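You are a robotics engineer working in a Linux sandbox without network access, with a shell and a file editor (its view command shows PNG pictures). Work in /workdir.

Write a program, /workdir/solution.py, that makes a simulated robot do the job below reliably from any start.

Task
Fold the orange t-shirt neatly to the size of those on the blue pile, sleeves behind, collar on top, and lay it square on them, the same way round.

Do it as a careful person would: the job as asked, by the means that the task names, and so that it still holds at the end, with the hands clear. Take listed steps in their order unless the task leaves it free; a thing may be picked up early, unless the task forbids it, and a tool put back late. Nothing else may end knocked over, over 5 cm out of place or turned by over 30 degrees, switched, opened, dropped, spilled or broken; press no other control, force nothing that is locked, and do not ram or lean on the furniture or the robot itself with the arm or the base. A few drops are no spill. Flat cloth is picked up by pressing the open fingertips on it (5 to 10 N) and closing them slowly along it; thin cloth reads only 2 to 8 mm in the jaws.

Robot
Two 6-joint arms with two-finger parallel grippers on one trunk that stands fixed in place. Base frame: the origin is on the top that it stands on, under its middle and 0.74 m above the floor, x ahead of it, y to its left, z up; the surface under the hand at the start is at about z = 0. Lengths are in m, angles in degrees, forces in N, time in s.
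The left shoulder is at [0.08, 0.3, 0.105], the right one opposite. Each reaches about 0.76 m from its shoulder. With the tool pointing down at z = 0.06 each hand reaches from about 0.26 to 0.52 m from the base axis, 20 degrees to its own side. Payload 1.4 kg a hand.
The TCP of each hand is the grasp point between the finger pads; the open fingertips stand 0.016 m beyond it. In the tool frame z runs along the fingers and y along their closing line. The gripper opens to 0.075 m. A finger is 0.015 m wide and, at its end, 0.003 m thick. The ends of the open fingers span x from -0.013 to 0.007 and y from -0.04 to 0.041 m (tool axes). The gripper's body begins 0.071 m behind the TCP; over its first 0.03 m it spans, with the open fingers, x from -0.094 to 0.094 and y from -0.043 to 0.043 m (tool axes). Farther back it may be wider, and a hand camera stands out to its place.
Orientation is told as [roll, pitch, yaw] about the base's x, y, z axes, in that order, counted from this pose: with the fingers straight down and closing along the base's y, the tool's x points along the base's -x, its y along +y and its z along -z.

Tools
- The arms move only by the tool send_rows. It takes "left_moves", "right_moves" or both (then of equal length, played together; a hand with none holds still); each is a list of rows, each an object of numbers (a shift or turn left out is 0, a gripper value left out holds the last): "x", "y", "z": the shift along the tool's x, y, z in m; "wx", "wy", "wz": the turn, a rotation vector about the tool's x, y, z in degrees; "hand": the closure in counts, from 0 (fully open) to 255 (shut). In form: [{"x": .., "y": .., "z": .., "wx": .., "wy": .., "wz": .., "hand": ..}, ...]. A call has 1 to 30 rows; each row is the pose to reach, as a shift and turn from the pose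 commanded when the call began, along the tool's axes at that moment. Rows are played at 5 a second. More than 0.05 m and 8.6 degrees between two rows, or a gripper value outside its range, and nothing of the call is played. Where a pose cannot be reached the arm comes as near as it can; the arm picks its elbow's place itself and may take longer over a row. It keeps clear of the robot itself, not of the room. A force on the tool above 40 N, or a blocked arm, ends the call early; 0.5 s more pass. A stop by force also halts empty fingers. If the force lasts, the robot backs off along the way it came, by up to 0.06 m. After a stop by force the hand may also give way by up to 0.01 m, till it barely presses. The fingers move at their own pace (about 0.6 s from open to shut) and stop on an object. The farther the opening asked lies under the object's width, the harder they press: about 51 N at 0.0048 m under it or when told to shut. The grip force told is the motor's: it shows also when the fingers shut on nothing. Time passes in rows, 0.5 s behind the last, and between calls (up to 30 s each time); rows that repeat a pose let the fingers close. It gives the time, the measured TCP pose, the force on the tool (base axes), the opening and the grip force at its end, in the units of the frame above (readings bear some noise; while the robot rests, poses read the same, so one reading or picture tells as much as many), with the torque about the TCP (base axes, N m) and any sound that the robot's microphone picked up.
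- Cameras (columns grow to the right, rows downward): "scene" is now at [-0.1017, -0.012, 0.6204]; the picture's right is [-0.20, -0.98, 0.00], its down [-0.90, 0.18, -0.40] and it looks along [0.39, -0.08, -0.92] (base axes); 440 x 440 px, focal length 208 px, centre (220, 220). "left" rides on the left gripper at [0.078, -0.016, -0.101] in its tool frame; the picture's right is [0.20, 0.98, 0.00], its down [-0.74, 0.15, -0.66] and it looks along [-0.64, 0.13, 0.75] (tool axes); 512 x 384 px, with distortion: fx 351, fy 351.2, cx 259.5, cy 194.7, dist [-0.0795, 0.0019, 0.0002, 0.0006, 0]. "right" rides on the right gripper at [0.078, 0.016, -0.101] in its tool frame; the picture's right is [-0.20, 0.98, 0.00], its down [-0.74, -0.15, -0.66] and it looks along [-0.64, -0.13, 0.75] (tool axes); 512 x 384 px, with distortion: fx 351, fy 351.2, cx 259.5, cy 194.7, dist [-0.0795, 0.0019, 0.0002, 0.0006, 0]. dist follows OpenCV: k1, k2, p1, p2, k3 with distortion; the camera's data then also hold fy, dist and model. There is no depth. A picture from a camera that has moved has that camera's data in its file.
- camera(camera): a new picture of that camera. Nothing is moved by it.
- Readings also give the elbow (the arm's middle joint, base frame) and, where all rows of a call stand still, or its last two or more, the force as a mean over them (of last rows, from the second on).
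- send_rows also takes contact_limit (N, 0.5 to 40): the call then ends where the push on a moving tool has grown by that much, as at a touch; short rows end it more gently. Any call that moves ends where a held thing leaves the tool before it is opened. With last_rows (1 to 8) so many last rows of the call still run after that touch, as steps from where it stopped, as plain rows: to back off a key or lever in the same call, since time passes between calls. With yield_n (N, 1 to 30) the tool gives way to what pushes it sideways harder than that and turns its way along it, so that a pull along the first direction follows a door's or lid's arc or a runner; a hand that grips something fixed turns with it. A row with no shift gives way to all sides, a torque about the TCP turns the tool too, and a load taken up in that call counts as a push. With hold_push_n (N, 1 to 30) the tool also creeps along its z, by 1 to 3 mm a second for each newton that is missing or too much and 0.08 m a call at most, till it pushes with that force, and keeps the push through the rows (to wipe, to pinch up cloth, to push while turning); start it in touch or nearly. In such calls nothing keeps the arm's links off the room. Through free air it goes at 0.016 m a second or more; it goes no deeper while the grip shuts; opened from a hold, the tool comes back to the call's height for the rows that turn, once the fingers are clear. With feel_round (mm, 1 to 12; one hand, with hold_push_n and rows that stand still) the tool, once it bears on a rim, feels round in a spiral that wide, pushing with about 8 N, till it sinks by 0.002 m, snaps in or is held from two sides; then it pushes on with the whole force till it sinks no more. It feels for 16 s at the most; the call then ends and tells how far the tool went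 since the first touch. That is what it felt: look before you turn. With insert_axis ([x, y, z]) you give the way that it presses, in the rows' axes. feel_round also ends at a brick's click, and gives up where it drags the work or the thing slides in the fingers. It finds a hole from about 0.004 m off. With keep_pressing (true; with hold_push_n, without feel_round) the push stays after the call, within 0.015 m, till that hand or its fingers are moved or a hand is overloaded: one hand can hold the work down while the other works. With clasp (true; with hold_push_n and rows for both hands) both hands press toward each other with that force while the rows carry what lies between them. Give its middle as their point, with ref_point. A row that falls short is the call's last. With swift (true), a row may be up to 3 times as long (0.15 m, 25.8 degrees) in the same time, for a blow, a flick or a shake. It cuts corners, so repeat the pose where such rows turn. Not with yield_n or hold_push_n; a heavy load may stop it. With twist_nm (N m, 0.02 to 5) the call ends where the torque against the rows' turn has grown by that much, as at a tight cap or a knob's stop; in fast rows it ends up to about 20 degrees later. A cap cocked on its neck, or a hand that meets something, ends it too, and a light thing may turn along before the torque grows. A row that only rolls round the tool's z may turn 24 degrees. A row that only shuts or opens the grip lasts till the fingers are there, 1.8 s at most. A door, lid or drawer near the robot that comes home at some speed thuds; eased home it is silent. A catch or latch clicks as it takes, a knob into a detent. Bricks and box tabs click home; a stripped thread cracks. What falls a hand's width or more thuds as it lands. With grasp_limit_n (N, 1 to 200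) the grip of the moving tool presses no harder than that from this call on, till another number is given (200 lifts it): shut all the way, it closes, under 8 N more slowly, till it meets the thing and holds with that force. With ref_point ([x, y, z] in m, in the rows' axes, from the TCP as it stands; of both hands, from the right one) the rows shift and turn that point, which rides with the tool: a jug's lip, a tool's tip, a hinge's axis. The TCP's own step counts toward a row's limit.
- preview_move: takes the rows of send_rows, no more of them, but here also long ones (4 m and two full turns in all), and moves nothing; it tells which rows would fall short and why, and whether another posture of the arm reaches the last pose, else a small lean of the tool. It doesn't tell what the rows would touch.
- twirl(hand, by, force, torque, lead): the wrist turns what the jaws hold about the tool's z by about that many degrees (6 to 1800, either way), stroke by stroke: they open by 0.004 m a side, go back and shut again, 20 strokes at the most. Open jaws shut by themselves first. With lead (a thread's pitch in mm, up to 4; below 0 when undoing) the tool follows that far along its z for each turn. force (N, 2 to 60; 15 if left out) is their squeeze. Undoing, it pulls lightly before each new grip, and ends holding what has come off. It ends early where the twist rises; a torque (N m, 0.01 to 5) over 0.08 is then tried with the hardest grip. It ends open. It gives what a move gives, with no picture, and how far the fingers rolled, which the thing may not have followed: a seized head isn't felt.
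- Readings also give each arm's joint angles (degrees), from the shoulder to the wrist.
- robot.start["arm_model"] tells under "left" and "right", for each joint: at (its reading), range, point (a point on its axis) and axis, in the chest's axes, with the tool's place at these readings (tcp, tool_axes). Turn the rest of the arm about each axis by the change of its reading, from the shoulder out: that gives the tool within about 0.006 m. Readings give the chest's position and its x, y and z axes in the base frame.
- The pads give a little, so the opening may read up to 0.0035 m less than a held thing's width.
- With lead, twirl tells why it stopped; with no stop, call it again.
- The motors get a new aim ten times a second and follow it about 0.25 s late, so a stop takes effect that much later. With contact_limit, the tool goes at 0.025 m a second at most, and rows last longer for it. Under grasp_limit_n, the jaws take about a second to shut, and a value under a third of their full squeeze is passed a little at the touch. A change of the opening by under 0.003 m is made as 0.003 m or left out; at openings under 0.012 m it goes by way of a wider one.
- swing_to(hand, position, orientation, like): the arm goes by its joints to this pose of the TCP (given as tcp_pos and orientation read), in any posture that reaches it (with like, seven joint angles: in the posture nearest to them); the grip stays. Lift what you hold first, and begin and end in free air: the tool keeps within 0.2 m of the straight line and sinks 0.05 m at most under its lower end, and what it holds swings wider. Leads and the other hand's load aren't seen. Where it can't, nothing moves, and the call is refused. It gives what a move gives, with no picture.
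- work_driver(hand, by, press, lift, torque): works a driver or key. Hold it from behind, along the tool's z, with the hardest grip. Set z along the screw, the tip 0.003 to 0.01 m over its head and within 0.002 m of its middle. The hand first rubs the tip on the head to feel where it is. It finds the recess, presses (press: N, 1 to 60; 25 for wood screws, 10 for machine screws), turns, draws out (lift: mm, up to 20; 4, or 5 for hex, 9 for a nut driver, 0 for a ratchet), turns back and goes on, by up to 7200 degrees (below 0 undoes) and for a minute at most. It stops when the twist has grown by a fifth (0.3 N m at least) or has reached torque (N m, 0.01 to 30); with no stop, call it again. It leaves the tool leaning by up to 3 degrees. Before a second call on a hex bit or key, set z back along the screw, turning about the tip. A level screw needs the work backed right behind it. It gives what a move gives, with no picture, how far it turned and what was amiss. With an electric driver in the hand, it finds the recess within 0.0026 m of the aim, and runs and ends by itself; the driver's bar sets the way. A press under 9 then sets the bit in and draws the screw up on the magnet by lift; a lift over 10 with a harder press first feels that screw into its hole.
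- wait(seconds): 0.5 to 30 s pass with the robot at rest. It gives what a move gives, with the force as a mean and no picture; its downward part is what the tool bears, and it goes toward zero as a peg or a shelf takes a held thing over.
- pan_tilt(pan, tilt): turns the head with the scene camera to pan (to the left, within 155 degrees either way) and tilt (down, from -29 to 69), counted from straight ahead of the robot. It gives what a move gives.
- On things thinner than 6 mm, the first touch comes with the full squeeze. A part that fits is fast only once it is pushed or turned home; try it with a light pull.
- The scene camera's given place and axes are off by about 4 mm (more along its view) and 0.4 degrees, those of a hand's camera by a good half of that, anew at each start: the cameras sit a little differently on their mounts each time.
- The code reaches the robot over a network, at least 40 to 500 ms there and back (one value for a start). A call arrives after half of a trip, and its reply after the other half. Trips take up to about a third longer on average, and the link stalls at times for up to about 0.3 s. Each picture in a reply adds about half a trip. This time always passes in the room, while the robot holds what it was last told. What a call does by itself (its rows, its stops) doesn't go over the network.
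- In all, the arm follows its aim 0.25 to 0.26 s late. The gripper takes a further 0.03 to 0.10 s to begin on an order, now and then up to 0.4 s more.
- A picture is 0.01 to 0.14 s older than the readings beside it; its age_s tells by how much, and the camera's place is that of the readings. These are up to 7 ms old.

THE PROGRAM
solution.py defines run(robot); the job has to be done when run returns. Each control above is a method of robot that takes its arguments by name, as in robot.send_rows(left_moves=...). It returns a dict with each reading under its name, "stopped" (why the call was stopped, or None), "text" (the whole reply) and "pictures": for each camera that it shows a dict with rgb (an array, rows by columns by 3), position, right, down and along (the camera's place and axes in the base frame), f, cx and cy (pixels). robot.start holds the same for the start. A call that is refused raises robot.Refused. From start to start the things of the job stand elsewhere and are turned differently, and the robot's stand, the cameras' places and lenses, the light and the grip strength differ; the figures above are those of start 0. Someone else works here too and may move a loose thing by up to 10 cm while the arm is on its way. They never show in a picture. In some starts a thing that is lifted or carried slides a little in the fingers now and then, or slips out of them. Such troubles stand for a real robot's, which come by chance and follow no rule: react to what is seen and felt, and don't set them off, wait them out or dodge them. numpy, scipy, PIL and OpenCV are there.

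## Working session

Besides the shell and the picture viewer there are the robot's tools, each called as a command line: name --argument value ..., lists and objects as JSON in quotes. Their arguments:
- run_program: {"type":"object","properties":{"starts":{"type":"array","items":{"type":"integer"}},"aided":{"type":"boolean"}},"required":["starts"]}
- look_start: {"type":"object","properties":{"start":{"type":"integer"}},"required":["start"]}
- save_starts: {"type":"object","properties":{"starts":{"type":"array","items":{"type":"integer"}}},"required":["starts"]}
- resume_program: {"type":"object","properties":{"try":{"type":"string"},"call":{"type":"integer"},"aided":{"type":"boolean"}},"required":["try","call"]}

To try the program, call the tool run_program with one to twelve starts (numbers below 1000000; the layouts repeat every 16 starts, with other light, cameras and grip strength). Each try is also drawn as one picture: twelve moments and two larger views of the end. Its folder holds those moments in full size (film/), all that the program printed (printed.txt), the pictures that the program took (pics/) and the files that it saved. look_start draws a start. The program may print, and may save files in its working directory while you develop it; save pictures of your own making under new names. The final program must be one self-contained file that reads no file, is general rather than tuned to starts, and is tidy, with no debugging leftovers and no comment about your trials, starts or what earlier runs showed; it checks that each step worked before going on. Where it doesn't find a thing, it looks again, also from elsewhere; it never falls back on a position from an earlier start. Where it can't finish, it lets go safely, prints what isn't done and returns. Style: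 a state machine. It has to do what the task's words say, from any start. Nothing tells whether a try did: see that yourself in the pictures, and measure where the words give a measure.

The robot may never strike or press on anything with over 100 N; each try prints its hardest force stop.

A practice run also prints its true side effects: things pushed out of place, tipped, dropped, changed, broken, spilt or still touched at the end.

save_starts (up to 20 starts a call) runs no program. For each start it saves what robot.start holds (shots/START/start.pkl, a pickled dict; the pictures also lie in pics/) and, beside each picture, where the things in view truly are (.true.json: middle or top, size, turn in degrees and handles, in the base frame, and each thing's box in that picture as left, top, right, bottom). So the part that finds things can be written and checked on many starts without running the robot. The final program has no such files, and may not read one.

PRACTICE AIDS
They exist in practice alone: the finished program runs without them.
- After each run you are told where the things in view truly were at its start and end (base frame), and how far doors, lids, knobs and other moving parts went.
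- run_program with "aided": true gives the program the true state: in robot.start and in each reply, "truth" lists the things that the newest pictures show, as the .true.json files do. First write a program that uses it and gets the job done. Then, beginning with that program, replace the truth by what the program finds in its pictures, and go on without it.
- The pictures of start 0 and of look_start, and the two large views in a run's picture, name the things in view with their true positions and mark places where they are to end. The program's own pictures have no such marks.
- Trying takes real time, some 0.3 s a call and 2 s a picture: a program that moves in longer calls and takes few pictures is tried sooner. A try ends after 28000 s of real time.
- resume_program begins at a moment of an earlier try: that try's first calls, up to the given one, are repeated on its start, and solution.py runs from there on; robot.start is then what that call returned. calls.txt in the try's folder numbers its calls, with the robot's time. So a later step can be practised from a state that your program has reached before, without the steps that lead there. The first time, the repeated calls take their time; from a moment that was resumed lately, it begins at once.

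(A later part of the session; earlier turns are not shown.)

```bash
cd /workdir; cat src/a_arm.py
```

```text
import itertools

import cv2
import numpy as np
from scipy import ndimage, optimize
from scipy.spatial.transform import Rotation

# ---------------------------------------------------------------- the arms

SIDES = ("left", "right")
SIGN = {"left": 1, "right": -1}
ARM_BASE = {"left": np.array([0.06, 0.3]), "right": np.array([0.06, -0.3])}
SHOULDER = np.array([0.02, 0.105])          # out from the first axis, and up
UPPER_ARM, FOREARM, FOREARM_BEND = 0.264, 0.2522, np.radians(13.76)
WRIST_LINK = 0.074
TIP_BEYOND_TCP = 0.016
WRIST_TO_TIP = np.array([0.044, 0.0, 0.166 + TIP_BEYOND_TCP])   # tool axes
JOINT_LOW = np.radians([-140, -60, 20, -85, -80, -114])
JOINT_HIGH = np.radians([140, 115, 168, 85, 80, 114])
TOOL_DOWN = np.diag([-1.0, 1.0, -1.0])
TOOL_AHEAD = np.array([[0.0, 0, 1], [0, 1, 0], [-1, 0, 0]])
FULL_OPENING = 0.075
ELBOW_SIDEWAYS = 0.365                      # the elbows may always go this far out
GRIPPER_BALLS = np.array([[0, 0.035, -0.015], [0, -0.035, -0.015], [-0.078, 0.052, -0.073], [-0.078, -0.052, -0.073],
                          [-0.06, 0, -0.1], [-0.01, 0.055, -0.085], [-0.01, -0.055, -0.085], [0.087, -0.02, -0.122],
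                          [-0.045, 0, -0.176]])          # of the left hand; the right one mirrors it
ARM_RADII = np.array([0.018, 0.018, 0.019, 0.019, 0.036, 0.018, 0.018, 0.016, 0.041,    # gripper
                      0.042, 0.049, 0.09, 0.08])                                        # wrist, upper arm
HULL_BALLS = np.array([[0, 0, -0.1], [-0.075, 0.035, -0.1], [-0.075, -0.035, -0.1], [0.08, 0, -0.124], -WRIST_TO_TIP])
HULL_RADII = np.array([0.05, 0.025, 0.025, 0.028, 0.048])                               # housing, camera, wrist
ARM_ROOM = 0.006                            # kept free between the arms
HEAD_POST = np.array([[0.024, 0, 0], [-0.194, 0, 0.5]])
ROW_TURN = np.radians(8.1)
STATION_GAPS = (0.05, 0.017)                # the wrist is checked this often along a path; more often where it is tight
WRIST_OFFSETS = np.radians(np.stack(np.meshgrid(
    np.arange(-50, 121, 10), np.arange(-45, 46, 15), np.arange(-45, 46, 15)), -1).reshape(-1, 3))


class Trouble(Exception):
    """A step that cannot be carried out as planned."""


def unit(v):
    v = np.asarray(v, float)
    return v / (np.linalg.norm(v, axis=-1, keepdims=True) + 1e-12)


def heading(v):
    return np.arctan2(v[..., 1], v[..., 0])


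def direction(angle):
    return np.stack([np.cos(angle), np.sin(angle)], -1)


def left_of(v):
    return np.asarray(v)[..., ::-1] * [-1, 1]


def at(xy, z):
    return np.insert(np.asarray(xy, float), 2, z, axis=-1)


def turned(axis, angle):
    return Rotation.from_rotvec(unit(axis) * np.asarray(angle, float)[..., None]).as_matrix()


def nearest_turn(angle, to):
    return to + (angle - to + np.pi) % (2 * np.pi) - np.pi


def resampled(values, given, wanted):
    return np.stack([np.interp(wanted, given, column) for column in values.T], -1)


def tool_frame(yaw, tilt):
    """Tool axes with the fingers leaning by tilt toward yaw and closing level, across yaw."""
    angles = np.stack(np.broadcast_arrays(-np.asarray(tilt, float), yaw), -1)
    return Rotation.from_euler("yz", angles).as_matrix() @ TOOL_DOWN


def solve_arm(side, tip, frame):
    """Closed-form inverse kinematics for any number of poses: joints, reachable, elbow, wrist."""
    wrist = tip - frame @ WRIST_TO_TIP
    out = wrist[..., :2] - ARM_BASE[side]
    swing = np.arctan2(out[..., 1], out[..., 0])
    ahead = np.stack([np.cos(swing), np.sin(swing), 0 * swing], -1)
    across = np.stack([-np.sin(swing), np.cos(swing), 0 * swing], -1)
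    fingers = frame[..., 2]
    splay = np.arcsin(np.clip((fingers * across).sum(-1), -1, 1))
    pitch = np.arctan2(fingers[..., 2], (fingers * ahead).sum(-1))
    r = np.linalg.norm(out, axis=-1) - WRIST_LINK * np.cos(pitch) - SHOULDER[0]
    z = wrist[..., 2] - WRIST_LINK * np.sin(pitch) - SHOULDER[1]
    cos_bend = (r * r + z * z - UPPER_ARM ** 2 - FOREARM ** 2) / (2 * UPPER_ARM * FOREARM)
    bend = np.arccos(np.clip(cos_bend, -1, 1))
    upper = np.arctan2(z, r) + np.arctan2(FOREARM * np.sin(bend), UPPER_ARM + FOREARM * np.cos(bend))
    fore = upper - bend - FOREARM_BEND
    below = ahead * np.sin(pitch)[..., None] - np.cos(pitch)[..., None] * [0, 0, 1]
    roll = np.arctan2(-(frame[..., 1] * below).sum(-1), (frame[..., 0] * below).sum(-1))
    joints = np.stack([swing, np.pi / 2 - upper, bend + FOREARM_BEND, fore - pitch, splay, roll], -1)
    elbow = at(ARM_BASE[side], SHOULDER[1]) + ahead * (SHOULDER[0] + UPPER_ARM * np.cos(upper))[..., None]
    elbow[..., 2] += UPPER_ARM * np.sin(upper)
    reachable = ((joints > JOINT_LOW) & (joints < JOINT_HIGH)).all(-1) & (np.abs(cos_bend) < 0.96)
    return joints, reachable, elbow, wrist


def distance_to_segment(points, a, b):
    along, offset = (b - a)[..., None, :], points - a[..., None, :]
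    t = np.clip((offset * along).sum(-1) / (along * along).sum(-1), 0, 1)
    return np.linalg.norm(offset - t[..., None] * along, axis=-1)


def balls_on_hand(tip, frame, centres):
    return tip[..., None, :] + np.swapaxes(frame @ centres.T, -1, -2)


def arm_balls(side, tip, frame):
    joints, _, elbow, wrist = solve_arm(side, tip, frame)
    swing, pitch = joints[..., 0], np.pi / 2 - joints[..., 1:4].sum(-1)
    link = np.stack([np.cos(swing) * np.cos(pitch), np.sin(swing) * np.cos(pitch), np.sin(pitch)], -1)
    back = np.stack([-np.cos(swing) * np.sin(pitch), -np.sin(swing) * np.sin(pitch), np.cos(pitch)], -1)
    upper_arm = elbow + 0.6 * (at(ARM_BASE[side], SHOULDER[1]) - elbow)
    gripper = balls_on_hand(tip, frame, GRIPPER_BALLS * [1, SIGN[side], 1])
    return np.concatenate([gripper, np.stack([wrist + 0.065 * back, wrist - 0.072 * link, elbow, upper_arm], -2)], -2)


def room_between(balls, others):
    """The gap between two arms, each given by its balls."""
    gaps = np.linalg.norm(balls[..., :, None, :] - others[..., None, :, :], axis=-1)
    return (gaps - ARM_RADII[:, None] - ARM_RADII).min((-1, -2))


def room_to_body(side, balls):
    """How far the hand stays from its upper arm, from the arms' feet and columns, and from the head's post."""
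    hand, elbow = balls[..., :9, :], balls[..., 11, :]
    gaps = [distance_to_segment(hand, at(ARM_BASE[side], SHOULDER[1]), elbow) - 0.052, distance_to_segment(hand, *HEAD_POST) - 0.039]
    for base, girth in ((ARM_BASE[side], 0.057), (ARM_BASE[other(side)], 0.075)):
        foot = at(base, 0.016)
        gaps += [distance_to_segment(hand, foot + [-0.011, 0.06, 0], foot + [-0.011, -0.06, 0]) - 0.064,
                 distance_to_segment(hand, foot, at(base, SHOULDER[1])) - girth]
    wrist = distance_to_segment(balls[..., 9:11, :], *HEAD_POST) - 0.039
    return (np.concatenate([np.min(gaps, 0), wrist], -1) - ARM_RADII[:11]).min(-1)


class Oblong:
    """A rectangle on the table; axis points along its length."""

    def __init__(self, centre, axis, length, width):
        self.centre, self.axis, self.length, self.width = np.asarray(centre, float), unit(axis), length, width

    def point(self, along, across):
        return self.centre + along * self.axis + across * left_of(self.axis)

    def own(self, xy):
        return (xy - self.centre) @ np.c_[self.axis, left_of(self.axis)]

    def corners(self):
        return self.point(np.array([[0.5], [0.5], [-0.5], [-0.5]]) * self.length, np.array([[0.5], [-0.5], [-0.5], [0.5]]) * self.width)

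    def moved(self, centre, axis):
        return Oblong(centre, axis, self.length, self.width)

    def distance(self, xy):
        """Distance from its border, negative inside."""
        beyond = np.abs(self.own(xy)) - [self.length / 2, self.width / 2]
        return np.linalg.norm(np.maximum(beyond, 0), axis=-1) + np.minimum(beyond.max(-1), 0)


class Table:
    """What stands round the hands: the top with its edges, the room at the sides, and the pile."""

    def __init__(self):
        self.far, self.edge, self.room = 0.5, dict.fromkeys(SIDES, 0.4), dict.fromkeys(SIDES, 0.42)
        self.pile, self.pile_top = None, 0.042

    def inside(self, xy):
        return np.minimum.reduce([self.far - xy[..., 0], self.edge["left"] - xy[..., 1], self.edge["right"] + xy[..., 1]])

    def floor(self, xy):
        return self.pile_top * (self.pile.distance(xy) < 0)

    def drape(self, xy):
        """The height of what lies over the pile and slopes down beside it."""
        return self.pile_top * np.interp(self.pile.distance(xy), (0, 0.06), (1, 0))

    def usable(self, side, tip, frame):
        _, reachable, elbow, _ = solve_arm(side, tip, frame)
        hull = balls_on_hand(tip, frame, HULL_BALLS)
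        gaps = [hull[..., 2], self.room["left"] - hull[..., 1], self.room["right"] + hull[..., 1]]
        if self.pile is not None:
            gaps.append(np.hypot(np.maximum(self.pile.distance(hull[..., :2]), 0),
                                 np.maximum(hull[..., 2] - self.pile_top, 0)) - 0.008)
        clear = (np.min(gaps, 0) - HULL_RADII).min(-1) > 0.006
        clear &= SIGN[side] * elbow[..., 1] < max(ELBOW_SIDEWAYS, self.room[side] - 0.06)
        return reachable & clear & (room_to_body(side, arm_balls(side, tip, frame)) > 0.015)


def wrist_angles(side, tip, frame):
    """Pitch in the arm's plane, splay out of it and roll, the last two kept within their ranges."""
    joints = solve_arm(side, tip, frame)[0]
    pitch = np.pi / 2 - joints[1] - joints[2] - joints[3]
    return np.r_[pitch, np.clip(joints[4:], JOINT_LOW[4:] + 1e-3, JOINT_HIGH[4:] - 1e-3)]


def wrist_frame(side, tip, angles):
    local = Rotation.from_euler("YZX", angles.reshape(-1, 3) * [-1, 1, 1]).as_matrix() @ TOOL_AHEAD
    local = local.reshape(*angles.shape, 3)
    out = tip[..., :2] - ARM_BASE[side]
    aside = np.clip((local @ WRIST_TO_TIP)[..., 1] / np.linalg.norm(out, axis=-1), -1, 1)
    swing = np.arctan2(out[..., 1], out[..., 0]) - np.arcsin(aside)
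    return Rotation.from_euler("z", swing.reshape(-1, 1)).as_matrix().reshape(local.shape) @ local


def eased_wrist(table, side, tips, wanted, others):
    """Wrist angles along a path that keep it in reach and clear, as near to the wanted ones as may be."""
    angles = wanted[1:, None] + WRIST_OFFSETS
    spots = np.broadcast_to(tips[1:, None], angles.shape)
    frames = wrist_frame(side, spots, angles)
    usable = table.usable(side, spots, frames)
    offsets, totals, trail = np.zeros((1, 3)), np.zeros(1), []
    for k, good in enumerate(usable):
        if not good.any():
            raise Trouble(f"the {side} hand cannot reach {tips[k + 1].round(3)}")
        options = WRIST_OFFSETS[good]
        cost = (options ** 2).sum(-1) * (10 if tips[k + 1, 2] < 0.03 else 1)
        if others is not None:
            room = room_between(arm_balls(side, spots[k, good], frames[k, good]), others[k + 1])
            cost = cost + 400 * np.maximum(0, ARM_ROOM + 0.012 - room)
        best = cost.argsort()[:150]
        steps = totals[:, None] + 4 * ((offsets[:, None] - options[best]) ** 2).sum(-1)
        offsets, totals = options[best], steps.min(0) + cost[best]
        trail.append((offsets, steps.argmin(0)))
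    eased, choice = wanted.copy(), totals.argmin()
    for k in range(len(trail), 0, -1):
        eased[k] += trail[k - 1][0][choice]
        choice = trail[k - 1][1][choice]
    return eased


def other(side):
    return SIDES[1 - SIDES.index(side)]


class Hands:
    """Moves the fingertips along paths in the base frame and keeps track of the commanded poses."""

    def __init__(self, robot, table):
        self.robot, self.table = robot, table
        self.reading = robot.start
        self.aim = {side: self.measured(side) for side in SIDES}
        self.opening = dict.fromkeys(SIDES, FULL_OPENING)
        self.adrift = set(SIDES)            # hands whose aims are taken from readings, so some millimetres off

    def measured(self, side):
        frame = Rotation.from_euler("xyz", self.reading[side + "_orientation"], degrees=True).as_matrix() @ TOOL_DOWN
        return np.array(self.reading[side + "_tcp_pos"]) + TIP_BEYOND_TCP * frame[:, 2], frame

    def tip(self, side):
        return self.aim[side][0].copy()

    def lag(self, side):
        return self.aim[side][0] - self.measured(side)[0]

    def width(self, side):
        return self.reading[side + "_gripper_width"]

    def holds(self, side):
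        return self.opening[side] == 0 and self.width(side) > 0.0004

    def picture(self, camera):
        return self.robot.camera(camera=camera)["pictures"][camera]

    def swing(self, side, tip, frame):
        angles = Rotation.from_matrix(frame @ TOOL_DOWN).as_euler("xyz", degrees=True)
        tcp = tip - TIP_BEYOND_TCP * frame[:, 2]
        self.reading = self.robot.swing_to(hand=side, position=tcp.tolist(), orientation=angles.tolist())
        self.aim[side] = (tip, frame)
        self.adrift.discard(side)

    def plan(self, paths, step=0.045, swift=False):
        """Rows for paths: per hand, equally many waypoints (tip, frame or None, opening or None)."""
        waypoints = {side: self._states(side, path) for side, path in paths.items()}
        for gap in STATION_GAPS:
            states = self._timed(waypoints, gap, step, swift)
            if self._room(states).min() > min(ARM_ROOM, self._room({}).min() - 0.002):
                return {side: list(zip(*self._poses(side, state), state[:, 6])) for side, state in states.items()}
        raise Trouble("the arms would come too near each other")

    def _timed(self, states, gap, step, swift):
        """The eased states, one for each row."""
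        lengths = np.max([np.linalg.norm(np.diff(state[:, :3], axis=0), axis=1) for state in states.values()], 0)
        corners = np.r_[0, np.cumsum(np.ceil(lengths / gap + 1e-6))].astype(int)
        states = {side: resampled(state, corners, np.arange(corners[-1] + 1)) for side, state in states.items()}
        self._ease(states)
        fine = np.linspace(0, corners[-1], 8 * corners[-1] + 1)
        sizes = np.max([self._row_sizes(side, resampled(state, np.arange(len(state)), fine), step, swift)
                        for side, state in states.items()], 0)
        progress = np.r_[0, np.cumsum(sizes + 1e-6)]
        marks = [np.linspace(a, b, int(b - a + 0.999) + 1 + (b - a < 1e-3))[1:]
                 for a, b in zip(progress[8 * corners[:-1]], progress[8 * corners[1:]])]
        times = np.interp(np.concatenate(marks), progress, fine)
        return {side: resampled(state, np.arange(len(state)), times) for side, state in states.items()}

    def can_follow(self, paths):
        try:
            return bool(self.plan(paths))
        except Trouble:
            return False

    def _states(self, side, path):
        """Tip, wrist angles and opening: as they are now, then at each waypoint."""
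        (tip, frame), opening = self.aim[side], self.opening[side]
        states = [np.r_[tip, wrist_angles(side, tip, frame), opening]]
        for tip, new_frame, new_opening in path:
            frame = frame if new_frame is None else new_frame
            opening = opening if new_opening is None else new_opening
            states.append(np.r_[tip, wrist_angles(side, np.asarray(tip, float), frame), opening])
        return np.array(states)

    @staticmethod
    def _poses(side, state):
        return state[:, :3], wrist_frame(side, state[:, :3], state[:, 3:6])

    def _balls(self, side, states):
        return arm_balls(side, *(self._poses(side, states[side]) if side in states else self.aim[side]))

    def _room(self, states):
        return room_between(*(self._balls(side, states) for side in SIDES))

    def _ease(self, states):
        """Turns the wrists away from what was asked where the reach or the other arm needs it."""
        wanted = {side: state[:, 3:6].copy() for side, state in states.items()}
        for side, state in states.items():
            if not self.table.usable(side, *self._poses(side, state[1:])).all():
                state[:, 3:6] = eased_wrist(self.table, side, state[:, :3], wanted[side], None)
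        for side in 2 * list(states):
            if self._room(states)[1:].min() > ARM_ROOM + 0.004:
                return
            others = np.broadcast_to(self._balls(other(side), states), (len(states[side]), len(ARM_RADII), 3))
            states[side][:, 3:6] = eased_wrist(self.table, side, states[side][:, :3], wanted[side], others)

    def _row_sizes(self, side, state, step, swift):
        tips, frames = self._poses(side, state)
        shifts = np.linalg.norm(np.diff(tips - TIP_BEYOND_TCP * frames[:, :, 2], axis=0), axis=1)
        turns = Rotation.from_matrix(np.swapaxes(frames[:-1], 1, 2) @ frames[1:]).magnitude()
        return np.maximum(shifts / step, turns / (3 * ROW_TURN if swift else ROW_TURN))

    def follow(self, paths, step=0.045, swift=False):
        self.play(self.plan(paths, step, swift), swift)

    def play(self, rows, swift=False):
        for first in range(0, len(next(iter(rows.values()))), 30):
            call = {"swift": True} if swift else {}
            for side, part in rows.items():
                part = part[first:first + 30]
                call[side + "_moves"] = [self._row(side, *pose) for pose in part]
                self.aim[side], self.opening[side] = part[-1][:2], part[-1][2]
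            self.reading = self.robot.send_rows(**call)
            astray = max(np.linalg.norm(self.lag(side)) for side in rows) > 0.05
            if self.reading["stopped"] or astray or "out of reach" in self.reading["text"]:
                self.adrift.update(rows)
                self.aim.update({side: self.measured(side) for side in rows})
                raise Trouble(f"a move ended early: {self.reading['stopped'] or 'it fell short'}")

    def _row(self, side, tip, frame, opening):
        tip0, frame0 = self.aim[side]
        shift = frame0.T @ (tip - tip0 - TIP_BEYOND_TCP * (frame - frame0)[:, 2])
        turn = Rotation.from_matrix(frame0.T @ frame).as_rotvec(degrees=True)
        values = [*shift, *turn, np.clip(255 * (1 - opening / FULL_OPENING), 0, 255)]
        return dict(zip(("x", "y", "z", "wx", "wy", "wz", "hand"), map(float, values)))
```

```bash
cd /workdir; cat src/b_see.py src/c_things.py
```

```text
# ---------------------------------------------------------------- seeing

CELL = 0.002                                # the top view's grid
MAP_X, MAP_Y = 0.8, 0.6                     # its far and left borders
MAP_SHAPE = (420, 600)
FINGER_HULL = np.array([[x, y, z] for z, xs, ys in ((0.0, (-0.004, 0.004), (-0.001, 0.004)),
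                                                    (-0.075, (-0.02, 0.02), (-0.001, 0.026)))
                        for x in xs for y in ys])


def to_cell(xy):
    """Column and row of the top view."""
    xy = np.asarray(xy, float)
    return np.stack([MAP_Y - xy[..., 1], MAP_X - xy[..., 0]], -1) / CELL


def from_cell(cell):
    cell = np.asarray(cell, float)
    return np.stack([MAP_X - cell[..., 1] * CELL, MAP_Y - cell[..., 0] * CELL], -1)


MAP_XY = from_cell(np.stack(np.meshgrid(np.arange(MAP_SHAPE[1]), np.arange(MAP_SHAPE[0])), -1))


def project(picture, points):
    ray = points - picture["position"]
    depth = np.maximum(ray @ picture["along"], 1e-3)
    x, y = ray @ picture["right"] / depth, ray @ picture["down"] / depth
    if "dist" in picture:
        r2 = np.minimum(x * x + y * y, 2.0)
        bulge = 1 + picture["dist"][0] * r2 + picture["dist"][1] * r2 * r2
        x, y = x * bulge, y * bulge
    return np.stack([picture["cx"] + picture["f"] * x, picture["cy"] + picture.get("fy", picture["f"]) * y], -1)


def top_view(picture, height):
    """The picture as a map of the level plane at that height."""
    pixels = project(picture, np.dstack([MAP_XY, np.full(MAP_SHAPE, height)])) - 0.5
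    return cv2.remap(np.ascontiguousarray(picture["rgb"]), pixels.astype(np.float32), None, cv2.INTER_CUBIC)


def disc(radius):
    return cv2.getStructuringElement(cv2.MORPH_ELLIPSE, (2 * radius + 1, 2 * radius + 1))


def largest_patch(mask):
    count, labels, stats, _ = cv2.connectedComponentsWithStats(mask.astype(np.uint8))
    if count < 2:
        return np.zeros(mask.shape, bool)
    return labels == 1 + stats[1:, cv2.CC_STAT_AREA].argmax()


def is_orange(view):
    r, g, b = np.moveaxis(view.astype(np.float32), -1, 0)
    return (r - b > 0.42 * r) & (r - g > 0.27 * r) & (r > 35)


def is_blue(view):
    r, g, b = np.moveaxis(view.astype(np.float32), -1, 0)
    return (b - r > 0.4 * b) & (b > 50)


def orange_patch(view):
    closed = cv2.morphologyEx(is_orange(view).astype(np.uint8), cv2.MORPH_CLOSE, disc(2))
    return ndimage.binary_fill_holes(largest_patch(closed))


def blue_patch(view):
    opened = cv2.morphologyEx(is_blue(view).astype(np.uint8), cv2.MORPH_OPEN, disc(2))
    return ndimage.binary_fill_holes(largest_patch(opened))


def finger_pixels(picture, tip, frame, opening):
    """Where the hand's own fingers cover its picture."""
    covered = np.zeros(picture["rgb"].shape[:2], np.uint8)
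    for sign in (-1, 1):
        corners = FINGER_HULL * [1, sign, 1] + [0, sign * opening / 2, 0]
        outline = cv2.convexHull(project(picture, tip + corners @ frame.T).astype(np.int32))
        cv2.fillConvexPoly(covered, outline, 1)
    return cv2.dilate(covered, disc(5)) > 0


def seen_shift(picture, hidden, coloured, patch, height, spot):
    """How far from its place in the patch a hand's camera sees the outline round this spot, and how well it fits."""
    signs = np.where(coloured(picture["rgb"]), 1.0, -1.0) * ~hidden
    seen = top_view({**picture, "rgb": signs.astype(np.float32)}, height)
    seen *= np.exp(-((MAP_XY - spot) ** 2).sum(-1) / (2 * 0.04 ** 2))
    search, reach = 16, 45
    centre = tuple(np.round(to_cell(spot)).astype(float))
    window = cv2.getRectSubPix(seen, (2 * reach + 1,) * 2, centre)
    outline = cv2.getRectSubPix(np.where(patch, 1, -1).astype(np.float32), (2 * (reach + search) + 1,) * 2, centre)
    cells = np.stack(np.meshgrid(*[np.arange(-search, search + 1)] * 2), -1)
    score = cv2.matchTemplate(outline, window, cv2.TM_CCORR) - 0.35 * (cells ** 2).sum(-1)
    return CELL * cells.reshape(-1, 2)[score.argmax()][::-1], score.max() / (np.abs(window).sum() + 1e-6)


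def sample(grid, xy):
    cell = np.round(to_cell(xy)).astype(int)
    return grid[cell[..., 1].clip(0, MAP_SHAPE[0] - 1), cell[..., 0].clip(0, MAP_SHAPE[1] - 1)]


def is_dark(view):
    """Dark as the grippers are, and the floor."""
    near = (np.abs(MAP_XY - [0.27, 0]) < [0.17, 0.35]).all(-1)
    return view.max(-1) < 0.5 * np.percentile(view[near, 1], 70)


def matched(body, spots, signs, evidence, reach, turn, reluctance):
    """The body, shifted and turned so that its spots (in its own axes) agree best with a map of evidence."""
    evidence, best = cv2.GaussianBlur(evidence.astype(np.float32), (0, 0), 1.5), np.zeros(3)
    for scale, steps in ((1, 21), (0.2, 15)):
        shifts, turns = np.linspace(-1, 1, steps) * reach * scale, np.linspace(-1, 1, 9) * turn * scale
        changes = best + np.stack(np.meshgrid(shifts, shifts, turns), -1).reshape(-1, 3)
        axes = direction(heading(body.axis) + changes[:, 2:])
        places = body.centre + changes[:, None, :2] + spots[:, :1] * axes + spots[:, 1:] * left_of(axes)
        scores = (sample(evidence, places) * signs).mean(-1) - reluctance * np.linalg.norm(changes * [1, 1, 0.08], axis=1)
        best = changes[scores.argmax()]
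    return body.moved(body.centre + best[:2], direction(heading(body.axis) + best[2]))


def signed_distance(mask):
    """Distance to the mask's border in m, positive inside."""
    inside = cv2.distanceTransform(mask.astype(np.uint8), cv2.DIST_L2, 5)
    outside = cv2.distanceTransform((~mask).astype(np.uint8), cv2.DIST_L2, 5)
    return (inside - outside + np.where(mask, -0.5, 0.5)) * CELL


# ---------------------------------------------------------------- the things on the table

# Half the outline of a t-shirt lying flat: u to the wearer's left, v from the neck's tips toward the hem.
HALF_SHIRT = np.array([[0.0, 0.012], [0.035, 0.009], [0.055, 0.0], [0.075, 0.015], [0.135, 0.041], [0.19, 0.07],
                       [0.25, 0.108], [0.196, 0.18], [0.16, 0.168], [0.16, 0.425]])
SHIRT_OUTLINE = np.vstack([HALF_SHIRT, HALF_SHIRT[:0:-1] * [-1, 1]])
SHIRT_LENGTH, SHIRT_MIDDLE = 0.425, np.array([0.0, 0.2])
CLOTH_TOP = 0.006
PACKET_LEVELS = np.array([0.008, 0.02])     # the folded shirt's edges lie between these heights
PILE_RIM = np.array([0.037, 0.024])         # what the neck and the rounded edges add to the pile's length and width


def points_along(polygon, gap):
    ring = np.vstack([polygon, polygon[:1]])
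    way = np.r_[0, np.cumsum(np.linalg.norm(np.diff(ring, axis=0), axis=1))]
    return resampled(ring, way, np.arange(0, way[-1], gap))


def filled(polygon):
    return cv2.fillPoly(np.zeros(MAP_SHAPE, np.uint8), [np.round(8 * to_cell(polygon)).astype(np.int32)], 1, shift=3) > 0


def outline_of(patch):
    contours = cv2.findContours(patch.astype(np.uint8), cv2.RETR_EXTERNAL, cv2.CHAIN_APPROX_NONE)[0]
    return from_cell(max(contours, key=len)[:, 0])


SHIRT_RIM = points_along(SHIRT_OUTLINE, 0.008)


def measure_table(table, picture):
    """Finds how far the robot's own top goes, and whether floor shows beside it, so that no wall stands there."""
    view = cv2.blur(top_view(picture, 0.0), (3, 3))
    bare = ~cv2.dilate((is_orange(view) | is_blue(view)).astype(np.uint8), disc(5)).astype(bool)
    x, y = MAP_XY[:, 0, 0], MAP_XY[0, :, 1]
    middle = np.abs(y) < 0.25
    colour = np.log(view + 1.0)
    colour -= np.median(colour[bare & middle & ((x > 0.12) & (x < 0.4))[:, None]], axis=0)
    bright = colour[..., 1] > -0.6
    alike = bright & (np.abs(colour[..., 0] - colour[..., 2]) < 0.075)
    ahead = (alike | ~bare)[:, middle].mean(1) > 0.3
    table.far = x[~ahead & (x > 0.3)].min(initial=0.7)
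    rows = (x > 0.15) & (x < table.far)
    aside = (alike | ~bare)[rows].mean(0) > 0.4
    for side, sign in SIGN.items():
        table.edge[side] = np.abs(y[~aside & (sign * y > 0.25)]).min(initial=0.5)
        floor = ~bright[x > 0.17][:, np.abs(sign * y - table.edge[side] - 0.05) < 0.03].any(1)
        table.room[side] = table.edge[side] + (0.11 if floor.mean() > 0.12 else -0.01)


def enclosing_oblong(points, toward):
    """The tightest rectangle round most of the points, its axis the nearest to toward."""
    axes = direction(heading(np.asarray(toward)) + np.radians(np.arange(-45, 45, 0.5)))
    spans = [np.percentile(points @ way.T, [1.5, 98.5], axis=0) for way in (axes, left_of(axes))]
    best = ndimage.gaussian_filter1d(np.ptp(spans[0], axis=0) * np.ptp(spans[1], axis=0), 3, mode="wrap").argmin()
    (along, across), axis = (span[:, best] for span in spans), axes[best]
    return Oblong(along.mean() * axis + across.mean() * left_of(axis), axis, np.ptp(along) / 0.97, np.ptp(across) / 0.97)


def find_pile(picture, top):
    """The blue pile, its axis pointing to the collar; None where it isn't seen."""
    view = top_view(picture, top)
    footprint = blue_patch(view) & blue_patch(top_view(picture, top / 3))
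    if footprint.sum() * CELL ** 2 < 0.02:
        return None
    pile = enclosing_oblong(MAP_XY[footprint][::3], [1, 0])
    if pile.width > pile.length:
        pile = Oblong(pile.centre, left_of(pile.axis), pile.width, pile.length)
    shade = np.log(view[..., 2] + 1.0)
    seams = np.maximum(cv2.GaussianBlur(shade, (0, 0), 3) - cv2.GaussianBlur(shade, (0, 0), 1), 0) ** 2
    along, across = np.moveaxis(pile.own(MAP_XY), -1, 0)
    inner = (signed_distance(footprint) > 0.016) & (np.abs(across) < 0.055)
    marks = [seams[inner & (np.abs(sign * along - 0.27 * pile.length) < 0.025)].mean() for sign in (1, -1)]
    axis = pile.axis * np.sign(marks[0] - marks[1])
    return Oblong(pile.centre + 0.004 * axis, axis, pile.length + PILE_RIM[0], pile.width + PILE_RIM[1])


def track_pile(picture, pile, top):
    """The pile where the blue that shows now puts it; cloth or a hand may hide any part of it."""
    view = top_view(picture, top)
    blue = is_blue(view) & is_blue(top_view(picture, top / 3))
    bare = ~(is_blue(view) | is_orange(view) | is_dark(view))
    spots = np.stack(np.meshgrid(*[np.linspace(-0.475, 0.475, 20)] * 2), -1).reshape(-1, 2)
    spots = spots * ([pile.length, pile.width] - PILE_RIM) - [0.004, 0]
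    return matched(pile, spots, 1, blue - 0.5 * bare, 0.12, np.radians(32), 1.5)


def corners_of(patch):
    """The patch's protruding corners: where each is, the way into the cloth, and how sharp it is (0 to 1)."""
    outline, weights = outline_of(patch), disc(18) / disc(18).sum()
    cover = cv2.filter2D(patch.astype(np.float32), -1, weights)
    centres = cv2.filter2D(MAP_XY * patch[..., None], -1, weights)
    share = ndimage.gaussian_filter1d(sample(cover, outline), 2, mode="wrap")
    tips = (share == ndimage.minimum_filter1d(share, 41, mode="wrap")) & (share < 0.47)
    return [(tip, unit(sample(centres, tip) / sample(cover, tip) - tip), np.clip((0.47 - part) / 0.2, 0, 1))
            for tip, part in zip(outline[tips], share[tips])]


def print_shows(view, patch):
    """Whether the pale print on the shirt's chest is to be seen."""
    red, blue = view[..., 0] + 1.0, view[..., 2]
    whole = cv2.morphologyEx(patch.astype(np.uint8), cv2.MORPH_CLOSE, disc(6)) > 0
    pale = (1 - blue / red < 0.6 * np.median((1 - blue / red)[patch])) & (red > 0.9 * np.median(red[patch]))
    return (pale & (signed_distance(whole) > 0.005)).sum() * CELL ** 2 > 0.0002


class Shirt:
    """The flat shirt's outline laid over the cloth in a top view, so that as much of their borders agree as can."""

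    def __init__(self, view, expected=None, face_up=None):
        self.patch = orange_patch(view)
        self.depth = signed_distance(self.patch)
        fits = [self._refined(*guess) for guess in self._guesses(expected)]
        self.score, self.neck, self.down = max(fits, key=lambda fit: fit[0])
        self.face_up = print_shows(view, self.patch) if face_up is None else face_up
        self.across = left_of(self.down) * (1 if self.face_up else -1)

    def point(self, uv):
        return self.neck + np.asarray(uv) @ [self.across, self.down]

    def own(self, xy):
        return (xy - self.neck) @ np.c_[self.across, self.down]

    def shows(self, uv, radius, within=0.011):
        """The share of the outline round this point that is seen as the cloth's border."""
        near = SHIRT_RIM[np.linalg.norm(SHIRT_RIM - uv, axis=1) < radius]
        return (np.abs(sample(self.depth, self.point(near))) < within).mean()

    def _guesses(self, expected):
        coarse, half = 3 * CELL, 52
        cloth = cv2.resize(self.patch.astype(np.float32), None, fx=1 / 3, fy=1 / 3, interpolation=cv2.INTER_AREA)
        cloth = np.pad(cloth, half)
        offsets = -coarse * np.stack(np.meshgrid(*[np.arange(-half, half + 1)] * 2, indexing="ij"), -1)
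        found = []
        angles = np.radians(np.arange(0, 360, 4)) if expected is None else heading(expected) + np.radians(np.arange(-15, 16, 3))
        for down in direction(angles):
            weights = shirt_weights(offsets @ np.c_[left_of(down), down] + SHIRT_MIDDLE)
            _, score, _, cell = cv2.minMaxLoc(cv2.matchTemplate(cloth, weights.astype(np.float32), cv2.TM_CCORR))
            found.append((score, from_cell(3 * np.array(cell) + 1) - SHIRT_MIDDLE[1] * down, heading(down)))
        scores = np.array([guess[0] for guess in found])
        peaks = np.flatnonzero(scores == ndimage.maximum_filter1d(scores, 7, mode="wrap"))
        return [found[k][1:] for k in peaks[np.argsort(-scores[peaks])[:3]]]

    def _refined(self, neck, angle):
        cloth = MAP_XY[::2, ::2][self.patch[::2, ::2]]

        def misfit(change):
            down = direction(angle + 5 * change[2])
            return -shirt_weights((cloth - neck - change[:2]) @ np.c_[left_of(down), down]).sum() * (2 * CELL) ** 2

        best = optimize.minimize(misfit, np.zeros(3), method="Nelder-Mead", options={
            "initial_simplex": 0.005 * np.vstack([np.zeros(3), np.eye(3)]), "xatol": 3e-4, "fatol": 1e-3})
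        return -best.fun, neck + best.x[:2], direction(angle + 5 * best.x[2])


def weights_by_depth(depth, blur=0.009):
    """Cloth counts just inside the outline and against outside it: summed up, the metres of border that agree."""
    return depth / blur ** 2 * np.exp(-0.5 * (depth / blur) ** 2) - 40 * np.clip(-depth / 0.02 - 0.5, 0, 1)


SHIRT_WEIGHTS = weights_by_depth(signed_distance(filled(SHIRT_OUTLINE + [0.4, -0.2])))


def shirt_weights(uv):
    cells = to_cell(uv + [0.4, -0.2])
    return ndimage.map_coordinates(SHIRT_WEIGHTS, [cells[..., 1], cells[..., 0]], order=1, mode="nearest")


def orange_between(picture, levels):
    return np.logical_and.reduce([orange_patch(top_view(picture, level)) for level in levels])


class Folded(Oblong):
    """The folded shirt as the scene camera sees it, its axis the nearest to toward."""

    def __init__(self, picture, levels, toward):
        self.patch = orange_between(picture, levels)
        if self.patch.sum() * CELL ** 2 < 0.005:
            raise Trouble("the shirt is not to be seen")
        box = enclosing_oblong(MAP_XY[self.patch][::3], toward)
        super().__init__(box.centre, box.axis, box.length, box.width)
        self.fill = self.patch.sum() * CELL ** 2 / (self.length * self.width)
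        self.overhang = self.distance(outline_of(self.patch)).max()

    def neat(self, lengths, widths):
        return (lengths[0] < self.length < lengths[1] and widths[0] < self.width < widths[1]
                and self.fill > 0.92 and self.overhang < 0.018)

    def found_again(self, picture, floor, guess, held):
        """Where it lies now, told by its outline, less the part round the spot at which it is held."""
        cells = MAP_XY[::3, ::3]
        rim = (np.abs(signed_distance(self.patch)[::3, ::3]) < 0.024) & (np.linalg.norm(cells - held, axis=-1) > 0.09)
        evidence = np.where(orange_between(picture, [floor + level for level in PACKET_LEVELS]), 1,
                            is_dark(top_view(picture, floor + PACKET_LEVELS.mean())) - 1)
        return matched(self.moved(guess.centre, guess.axis), self.own(cells[rim]), 2.0 * self.patch[::3, ::3][rim] - 1,
                       evidence, 0.06, np.radians(24), 0.3)
```

```bash
cd /workdir; cat src/d_moves.py
```

```text
# ---------------------------------------------------------------- handling cloth

PRESS_Z = -0.004                            # aimed at this far under the top, the fingertips press with 5 to 10 N
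PRESS_LAG = (0.003, 0.022)                  # and stay above their aim by this much, and this share of their reach
HEAP_TOP = 0.025
ROLL_LIMIT = np.radians(105)
HANG_CLEAR, SWING_OUT = 0.055, 0.02         # hanging cloth clears the table by this; it is swung out beyond its place
CROSS_TRAVEL = 0.31                         # from the shoulders' foremost point to their last; it sets the packet's length
CROSS_ARC = ((CROSS_TRAVEL, 0.13), (0.2, 0.175), (0.1, 0.15), (0.03, 0.08), (0, 0.032))     # way still to go, height


def azimuth(side, xy):
    return heading(np.asarray(xy)[..., :2] - ARM_BASE[side])


def wrist_pose(side, tip, pitch, roll=0.0):
    return tip, wrist_frame(side, tip, np.array([pitch, 0.0, roll]))


PARKED = {side: wrist_pose(side, np.array([0.4, 0.31 * SIGN[side], 0.34]), np.radians(-22)) for side in SIDES}


def park(hands, sides=SIDES):
    """Takes the hands up and out of the scene camera's way."""
    sides = [side for side in sides if side in hands.adrift or np.linalg.norm(hands.tip(side) - PARKED[side][0]) > 0.002]
    up = {side: [(at(hands.tip(side)[:2], max(hands.tip(side)[2], 0.15)), None, FULL_OPENING)] for side in sides}
    away = {side: up[side] + [(*PARKED[side], None)] for side in sides}
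    if not hands.adrift & set(sides) and sides and hands.can_follow(away):
        hands.follow(away, step=0.12, swift=True)
    elif sides and hands.can_follow(up):
        hands.follow(up)
    for side in sorted(sides, key=lambda side: -SIGN[side] * hands.tip(side)[1]):
        if side in hands.adrift or np.linalg.norm(hands.measured(side)[0] - PARKED[side][0]) > 0.025:
            hands.swing(side, *PARKED[side])


class Grip:
    """A pinch at a spot. At a border one finger stays on the spot and the other sweeps in from outside."""

    def __init__(self, spot, inward, opening=0.048, slack=90, border=True, floor=0.0):
        self.spot, self.inward, self.opening, self.slack, self.border = spot, unit(inward), opening, slack, border
        self.frame, self.floor = None, floor

    def tip(self, frame, opening, z):
        closing = frame[..., 1]
        return at(self.spot, self.floor + z) - closing * (closing[..., :2] @ self.inward)[..., None] * self.border * opening / 2

    def pose(self, opening, z):
        return self.tip(self.frame, opening, z), self.frame, opening

    def choices(self, table, side, goal, turn):
        """The frames that can make it, with their costs; later the hand is to come to each goal, turned by its turn."""
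        twist, flip, tilt = (np.radians(values.ravel()) for values in np.meshgrid(
            np.linspace(-self.slack, self.slack, 2 * int(np.ceil(self.slack / 15)) + 1), (-90, 90), np.arange(-50, 51, 5)))
        lean = turned(-at(left_of(self.inward), 0), np.radians(4) * self.border)
        frames = lean @ tool_frame(heading(self.inward) + twist + flip, tilt)
        tips = self.tip(frames, self.opening, 0.0)
        usable = table.usable(side, tips, frames) & table.usable(side, tips + [0, 0, 0.04], frames)
        fingers = balls_on_hand(tips, frames, np.array([[0, sign * (self.opening / 2 + out), -up] for sign in (-1, 1)
                                                        for out, up in ((0, 0), (0.01, table.pile_top))]))
        usable &= (table.pile.distance(fingers[..., :2]).min(-1) > 0.014) | (self.floor >= table.pile_top)
        usable &= table.inside(fingers[:, ::2, :2]).min(-1) > 0.003
        roll = solve_arm(side, tips, frames)[0][:, 5]
        later_rolls = roll[:, None] - turn + azimuth(side, goal) - azimuth(side, self.spot)
        excess = np.maximum(0, np.abs(later_rolls).max(-1) - ROLL_LIMIT)
        costs = 2 * tilt ** 2 + 0.3 * np.abs(tilt) + 0.6 * np.abs(twist) + 0.02 * roll ** 4 + 0.4 * excess + 0.5 * excess ** 2
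        best = [k for k in costs.argsort() if usable[k]][:120]
        if not best:
            raise Trouble(f"the {side} hand cannot pinch at {self.spot.round(3)}")
        return frames[best], costs[best]


def choose_frames(hands, grips, goals, turn=0.0):
    """Gives each grip the frame that suits it, the two arms clear of each other; returns the cost of them."""
    for grip in grips.values():             # the outer finger has to stand on the table too
        grip.spot = grip.spot + grip.inward * grip.border * np.clip(0.012 - hands.table.inside(grip.spot - grip.opening * grip.inward), 0, 0.04)
    options = {side: grips[side].choices(hands.table, side, goals[side], turn) if side in grips
               else (hands.aim[side][1][None], np.zeros(1)) for side in SIDES}
    balls = {side: arm_balls(side, grips[side].tip(frames, 0, 0.01) if side in grips
                             else hands.tip(side)[None], frames) for side, (frames, _) in options.items()}
    room = room_between(balls["left"][:, None], balls["right"])
    costs = options["left"][1][:, None] + options["right"][1] + 60 * np.maximum(0, 0.03 - room)
    best = np.unravel_index(costs.argmin(), costs.shape)
    if room[best] < 2 * ARM_ROOM:
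        raise Trouble("the hands would be in each other's way")
    for side, k in zip(SIDES, best):
        if side in grips:
            grips[side].frame = options[side][0][k]
    return costs[best]


def pinch(hands, grips, patch):
    """Each hand looks at its spot, presses its open fingertips on it and closes them; an empty one tries again."""
    hands.follow({side: [grip.pose(grip.opening, z) for z in (0.12, 0.07)] for side, grip in grips.items()},
                 step=0.12, swift=True)
    waiting = dict(grips)
    for attempt in range(3):
        hands.follow({side: [grip.pose(grip.opening, 0.032)] for side, grip in waiting.items()})
        for side, grip in waiting.items():
            if attempt > 0:
                grip.spot = grip.spot + 0.009 * grip.inward * grip.border
            elif patch is not None:
                grip.spot = sighted(hands, side, grip.spot, patch, grip.floor + CLOTH_TOP)
        press = dict.fromkeys(waiting, PRESS_Z - 0.002 * attempt)
        hands.follow({side: [grip.pose(grip.opening, z) for z in (0.03, 0.015, 0.005, press[side], press[side])]
                      for side, grip in waiting.items()})
        hands.robot.note("touch", {s: (hands.lag(s).round(4).tolist(), hands.reading[s + "_ft_force"][2]) for s in waiting})  # DBG
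        for side, grip in waiting.items():
            wanted = np.polyval(PRESS_LAG[::-1], np.linalg.norm(grip.spot - ARM_BASE[side])) * (1 + 0.2 * attempt)
            press[side] -= np.clip(wanted + hands.lag(side)[2], -0.012, 0.008 if patch is not None else 0.0)
        steps = int(max(grip.opening for grip in waiting.values()) / 0.0095) + 1
        hands.follow({side: [grip.pose(opening, press[side]) for opening in np.linspace(grip.opening, 0, steps + 1)[1:]]
                      + [grip.pose(0, z) for z in (press[side] + 0.0015, press[side] + 0.003, max(press[side], 0) + 0.006, 0.022)]
                      for side, grip in waiting.items()})
        hands.robot.note("held", {s: hands.width(s) for s in waiting})  # DBG
        waiting = {side: grip for side, grip in grips.items() if not hands.holds(side)}
        if not waiting:
            return
    raise Trouble("the fingers keep closing on nothing")


def sighted(hands, side, spot, patch, height):
    """Where this hand has to be sent to come to the spot, as its own camera sees it."""
    picture = hands.picture(side)
    hidden = finger_pixels(picture, *hands.measured(side), hands.width(side))
    shift, fit = seen_shift(picture, hidden, is_orange, patch, height, spot)
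    hands.robot.note("shift", side, shift, "fit %.2f" % fit, "lag", hands.lag(side).round(4), "tilt %.0f" % np.degrees(np.arccos(-hands.aim[side][1][2, 2])))  # DBG
    if fit < 0.3:
        raise Trouble("the shirt is no longer where it was seen")
    return spot + shift + 0.5 * hands.lag(side)[:2]


def let_go(hands, sides, gap=0.028):
    paths = {}
    for side in sides:
        tip, fingers = hands.tip(side), hands.aim[side][1][:, 2]
        paths[side] = [(tip - back * fingers + [0, 0, up], None, opening) for back, up, opening in (
            (0, 0.002, gap), (0.008, 0.003, gap), (0.03, 0.005, gap), (0.04, 0.035, 0.06))]
    hands.follow(paths)


def fold_over(hands, inward, reach):
    """Carries each pinched edge in an arc over a line that lies reach inward of it."""
    paths = {}
    for side, radius in reach.items():
        spot, frame, radius = hands.tip(side)[:2], hands.aim[side][1], radius - 0.004
        lean = np.radians(30) if radius < 0.08 else 0.0
        paths[side] = [(at(spot + radius * (1 - np.cos(angle)) * inward, 0.012 + 0.8 * radius * np.sin(angle)),
                        turned(at(left_of(inward), 0), lean * angle / np.pi) @ frame, None)
                       for angle in np.radians(np.arange(30, 181, 30))]
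    hands.follow({side: paths.get(side, [(hands.tip(side), None, None)] * 6) for side in SIDES}, step=0.03)


def trial_paths(goals, frames, way):
    """The last of the shoulders' way in the cross fold, for the empty hands."""
    return {side: [(at(goals[side] - back * way, z), frames[side], 0.02) for back, z in ((0.05, 0.13), (0.025, 0.085), (0, 0.04))]
            for side in SIDES}


def sight_goals(hands, goals, frames, way, patch):
    """The empty hands try the places that they are to come to later; returns the corrected places."""
    paths = trial_paths(goals, frames, way)
    hands.follow({side: path[:-1] for side, path in paths.items()}, step=0.12, swift=True)
    hands.follow({side: path[-1:] for side, path in paths.items()})
    seen = {side: sighted(hands, side, goals[side], patch, CLOTH_TOP) for side in SIDES}
    hands.follow({side: [(at(goals[side], 0.1), None, None)] for side in SIDES}, step=0.12, swift=True)
    return seen


def cross_paths(grips, advance, goals, frames):
    """The shoulders' way in the cross fold: up and forward, which draws the strip along, then back over it."""
    paths = {}
    for side, goal in goals.items():
        first, taut = grips[side].spot + advance, 0.005 * unit(goal - goals[other(side)])
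        paths[side] = [(at(grips[side].spot, 0.05), None, None)] + [
            (at(goal + taut + back / CROSS_TRAVEL * (first - goal), z), frames[side] if back <= 0.1 else None, None)
            for back, z in CROSS_ARC]
    return paths


def stroke(hands, side, grip, end):
    """Feels for the cloth's top with the open fingers and brushes along just above it."""
    hands.follow({side: [grip.pose(grip.opening, z) for z in (0.12, 0.05)]}, step=0.12, swift=True)
    hands.follow({side: [grip.pose(grip.opening, z) for z in (0.03, 0.015, 0.004, 0.004)]})
    level = hands.measured(side)[0][2] + 0.008
    hands.follow({side: [(at(spot, level + up), None, None)
                         for spot, up in ((grip.spot, 0.003), (grip.spot, 0), (end, 0), (end, 0.035))]}, step=0.02)


class Held:
    """Cloth in the hands. A station gives their middle, its height, the slant of their line from y, and the pitch."""

    def __init__(self, hands, sides):
        self.hands, self.sides = hands, sides
        tips = np.array([hands.tip(side)[:2] for side in sides])
        self.middle, self.span = tips.mean(0), np.linalg.norm(tips[0] - tips[-1])
        self.slant = heading(-left_of(tips[0] - tips[-1])) if len(sides) == 2 else 0.0
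        self.rolls = {side: wrist_angles(side, *hands.aim[side])[2] - azimuth(side, hands.tip(side)) + self.slant
                      for side in sides}

    def paths(self, stations):
        paths = {side: [] for side in self.sides}
        for middle, z, slant, pitch in stations:
            for side in self.sides:
                tip = at(middle + SIGN[side] * self.span / 2 * left_of(direction(slant)), z)
                roll = np.clip(self.rolls[side] + azimuth(side, tip) - slant, -ROLL_LIMIT, ROLL_LIMIT)
                paths[side].append((*wrist_pose(side, tip, np.radians(pitch), roll), None))
        return paths

    def go(self, stations, step=0.045, swift=False):
        self.hands.follow(self.paths(stations), step, swift)

    def whole(self):
        return all(self.hands.holds(side) for side in self.sides)

    def measured_span(self):
        return np.linalg.norm(self.hands.measured("left")[0] - self.hands.measured("right")[0])

    def pull_taut(self, station, step):
        """Widens the span till the arms lag behind it."""
        while len(self.sides) == 2 and self.whole() and self.span < 0.55:
            self.hands.robot.note("span %.3f lag %.4f" % (self.span, self.span - self.measured_span()))  # DBG
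            if self.span - self.measured_span() > 0.011:
                self.span = self.measured_span() + 0.001
                return
            self.span += step
            self.go([station])

    def hang(self, lay, depth, step):
        """Lifts the cloth free of the table and pulls it taut."""
        middle = np.array([0.4, np.clip(lay.middle[1], -0.08, 0.08)])
        station = (middle, depth + HANG_CLEAR, 0.5 * lay.slant, -25)
        self.go([(self.middle, 0.12, self.slant, -80),
                 ((self.middle + middle) / 2, 0.75 * depth, (self.slant + station[2]) / 2, -45), station], 0.07, swift=True)
        self.pull_taut(station, step)

    def lay_down(self, lay, depth):
        """Shakes the cloth out, swings its lower end outward and draws it flat toward the robot."""
        top, start = depth + HANG_CLEAR, max(depth - 0.145, 0.2)
        for short in (0, 0.02, 0.04, 0.07, 0.1):
            far = depth + SWING_OUT - short
            strokes = [(start, top - drop, -25) for drop in (0, 0.09, 0, 0.09, 0, 0, 0)]
            strokes += [(out, top, -25) for out in np.linspace(start, far, 4)[1:]]
            strokes += [(min(z + 0.003, far - 0.75 * (top - z)), z, np.interp(z, (0.08, top), (-80, -25)))
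                        for z in np.linspace(top, 0.09, round(top / 0.06))[1:]]
            strokes += [(0.055, 0.055, -83), (0.027, 0.03, -87), (0.01, 0.017, -91), (0.0, 0.006, -95)]
            try:
                rows = self.hands.plan(self.paths([(lay.middle + out * direction(lay.slant), z, lay.slant, pitch)
                                                   for out, z, pitch in strokes]), 0.1, swift=True)
            except Trouble as trouble:
                self.hands.robot.note("lay shortened", short, trouble)  # DBG
                self.span -= short / 4
                continue
            self.hands.robot.note("lay", lay.middle.round(3), np.degrees(lay.slant).round(), "depth %.3f" % depth, len(strokes), len(rows[self.sides[0]]))  # DBG
            return self.hands.play(rows, swift=True)
        raise Trouble("the cloth cannot be laid where there is room for it")
```

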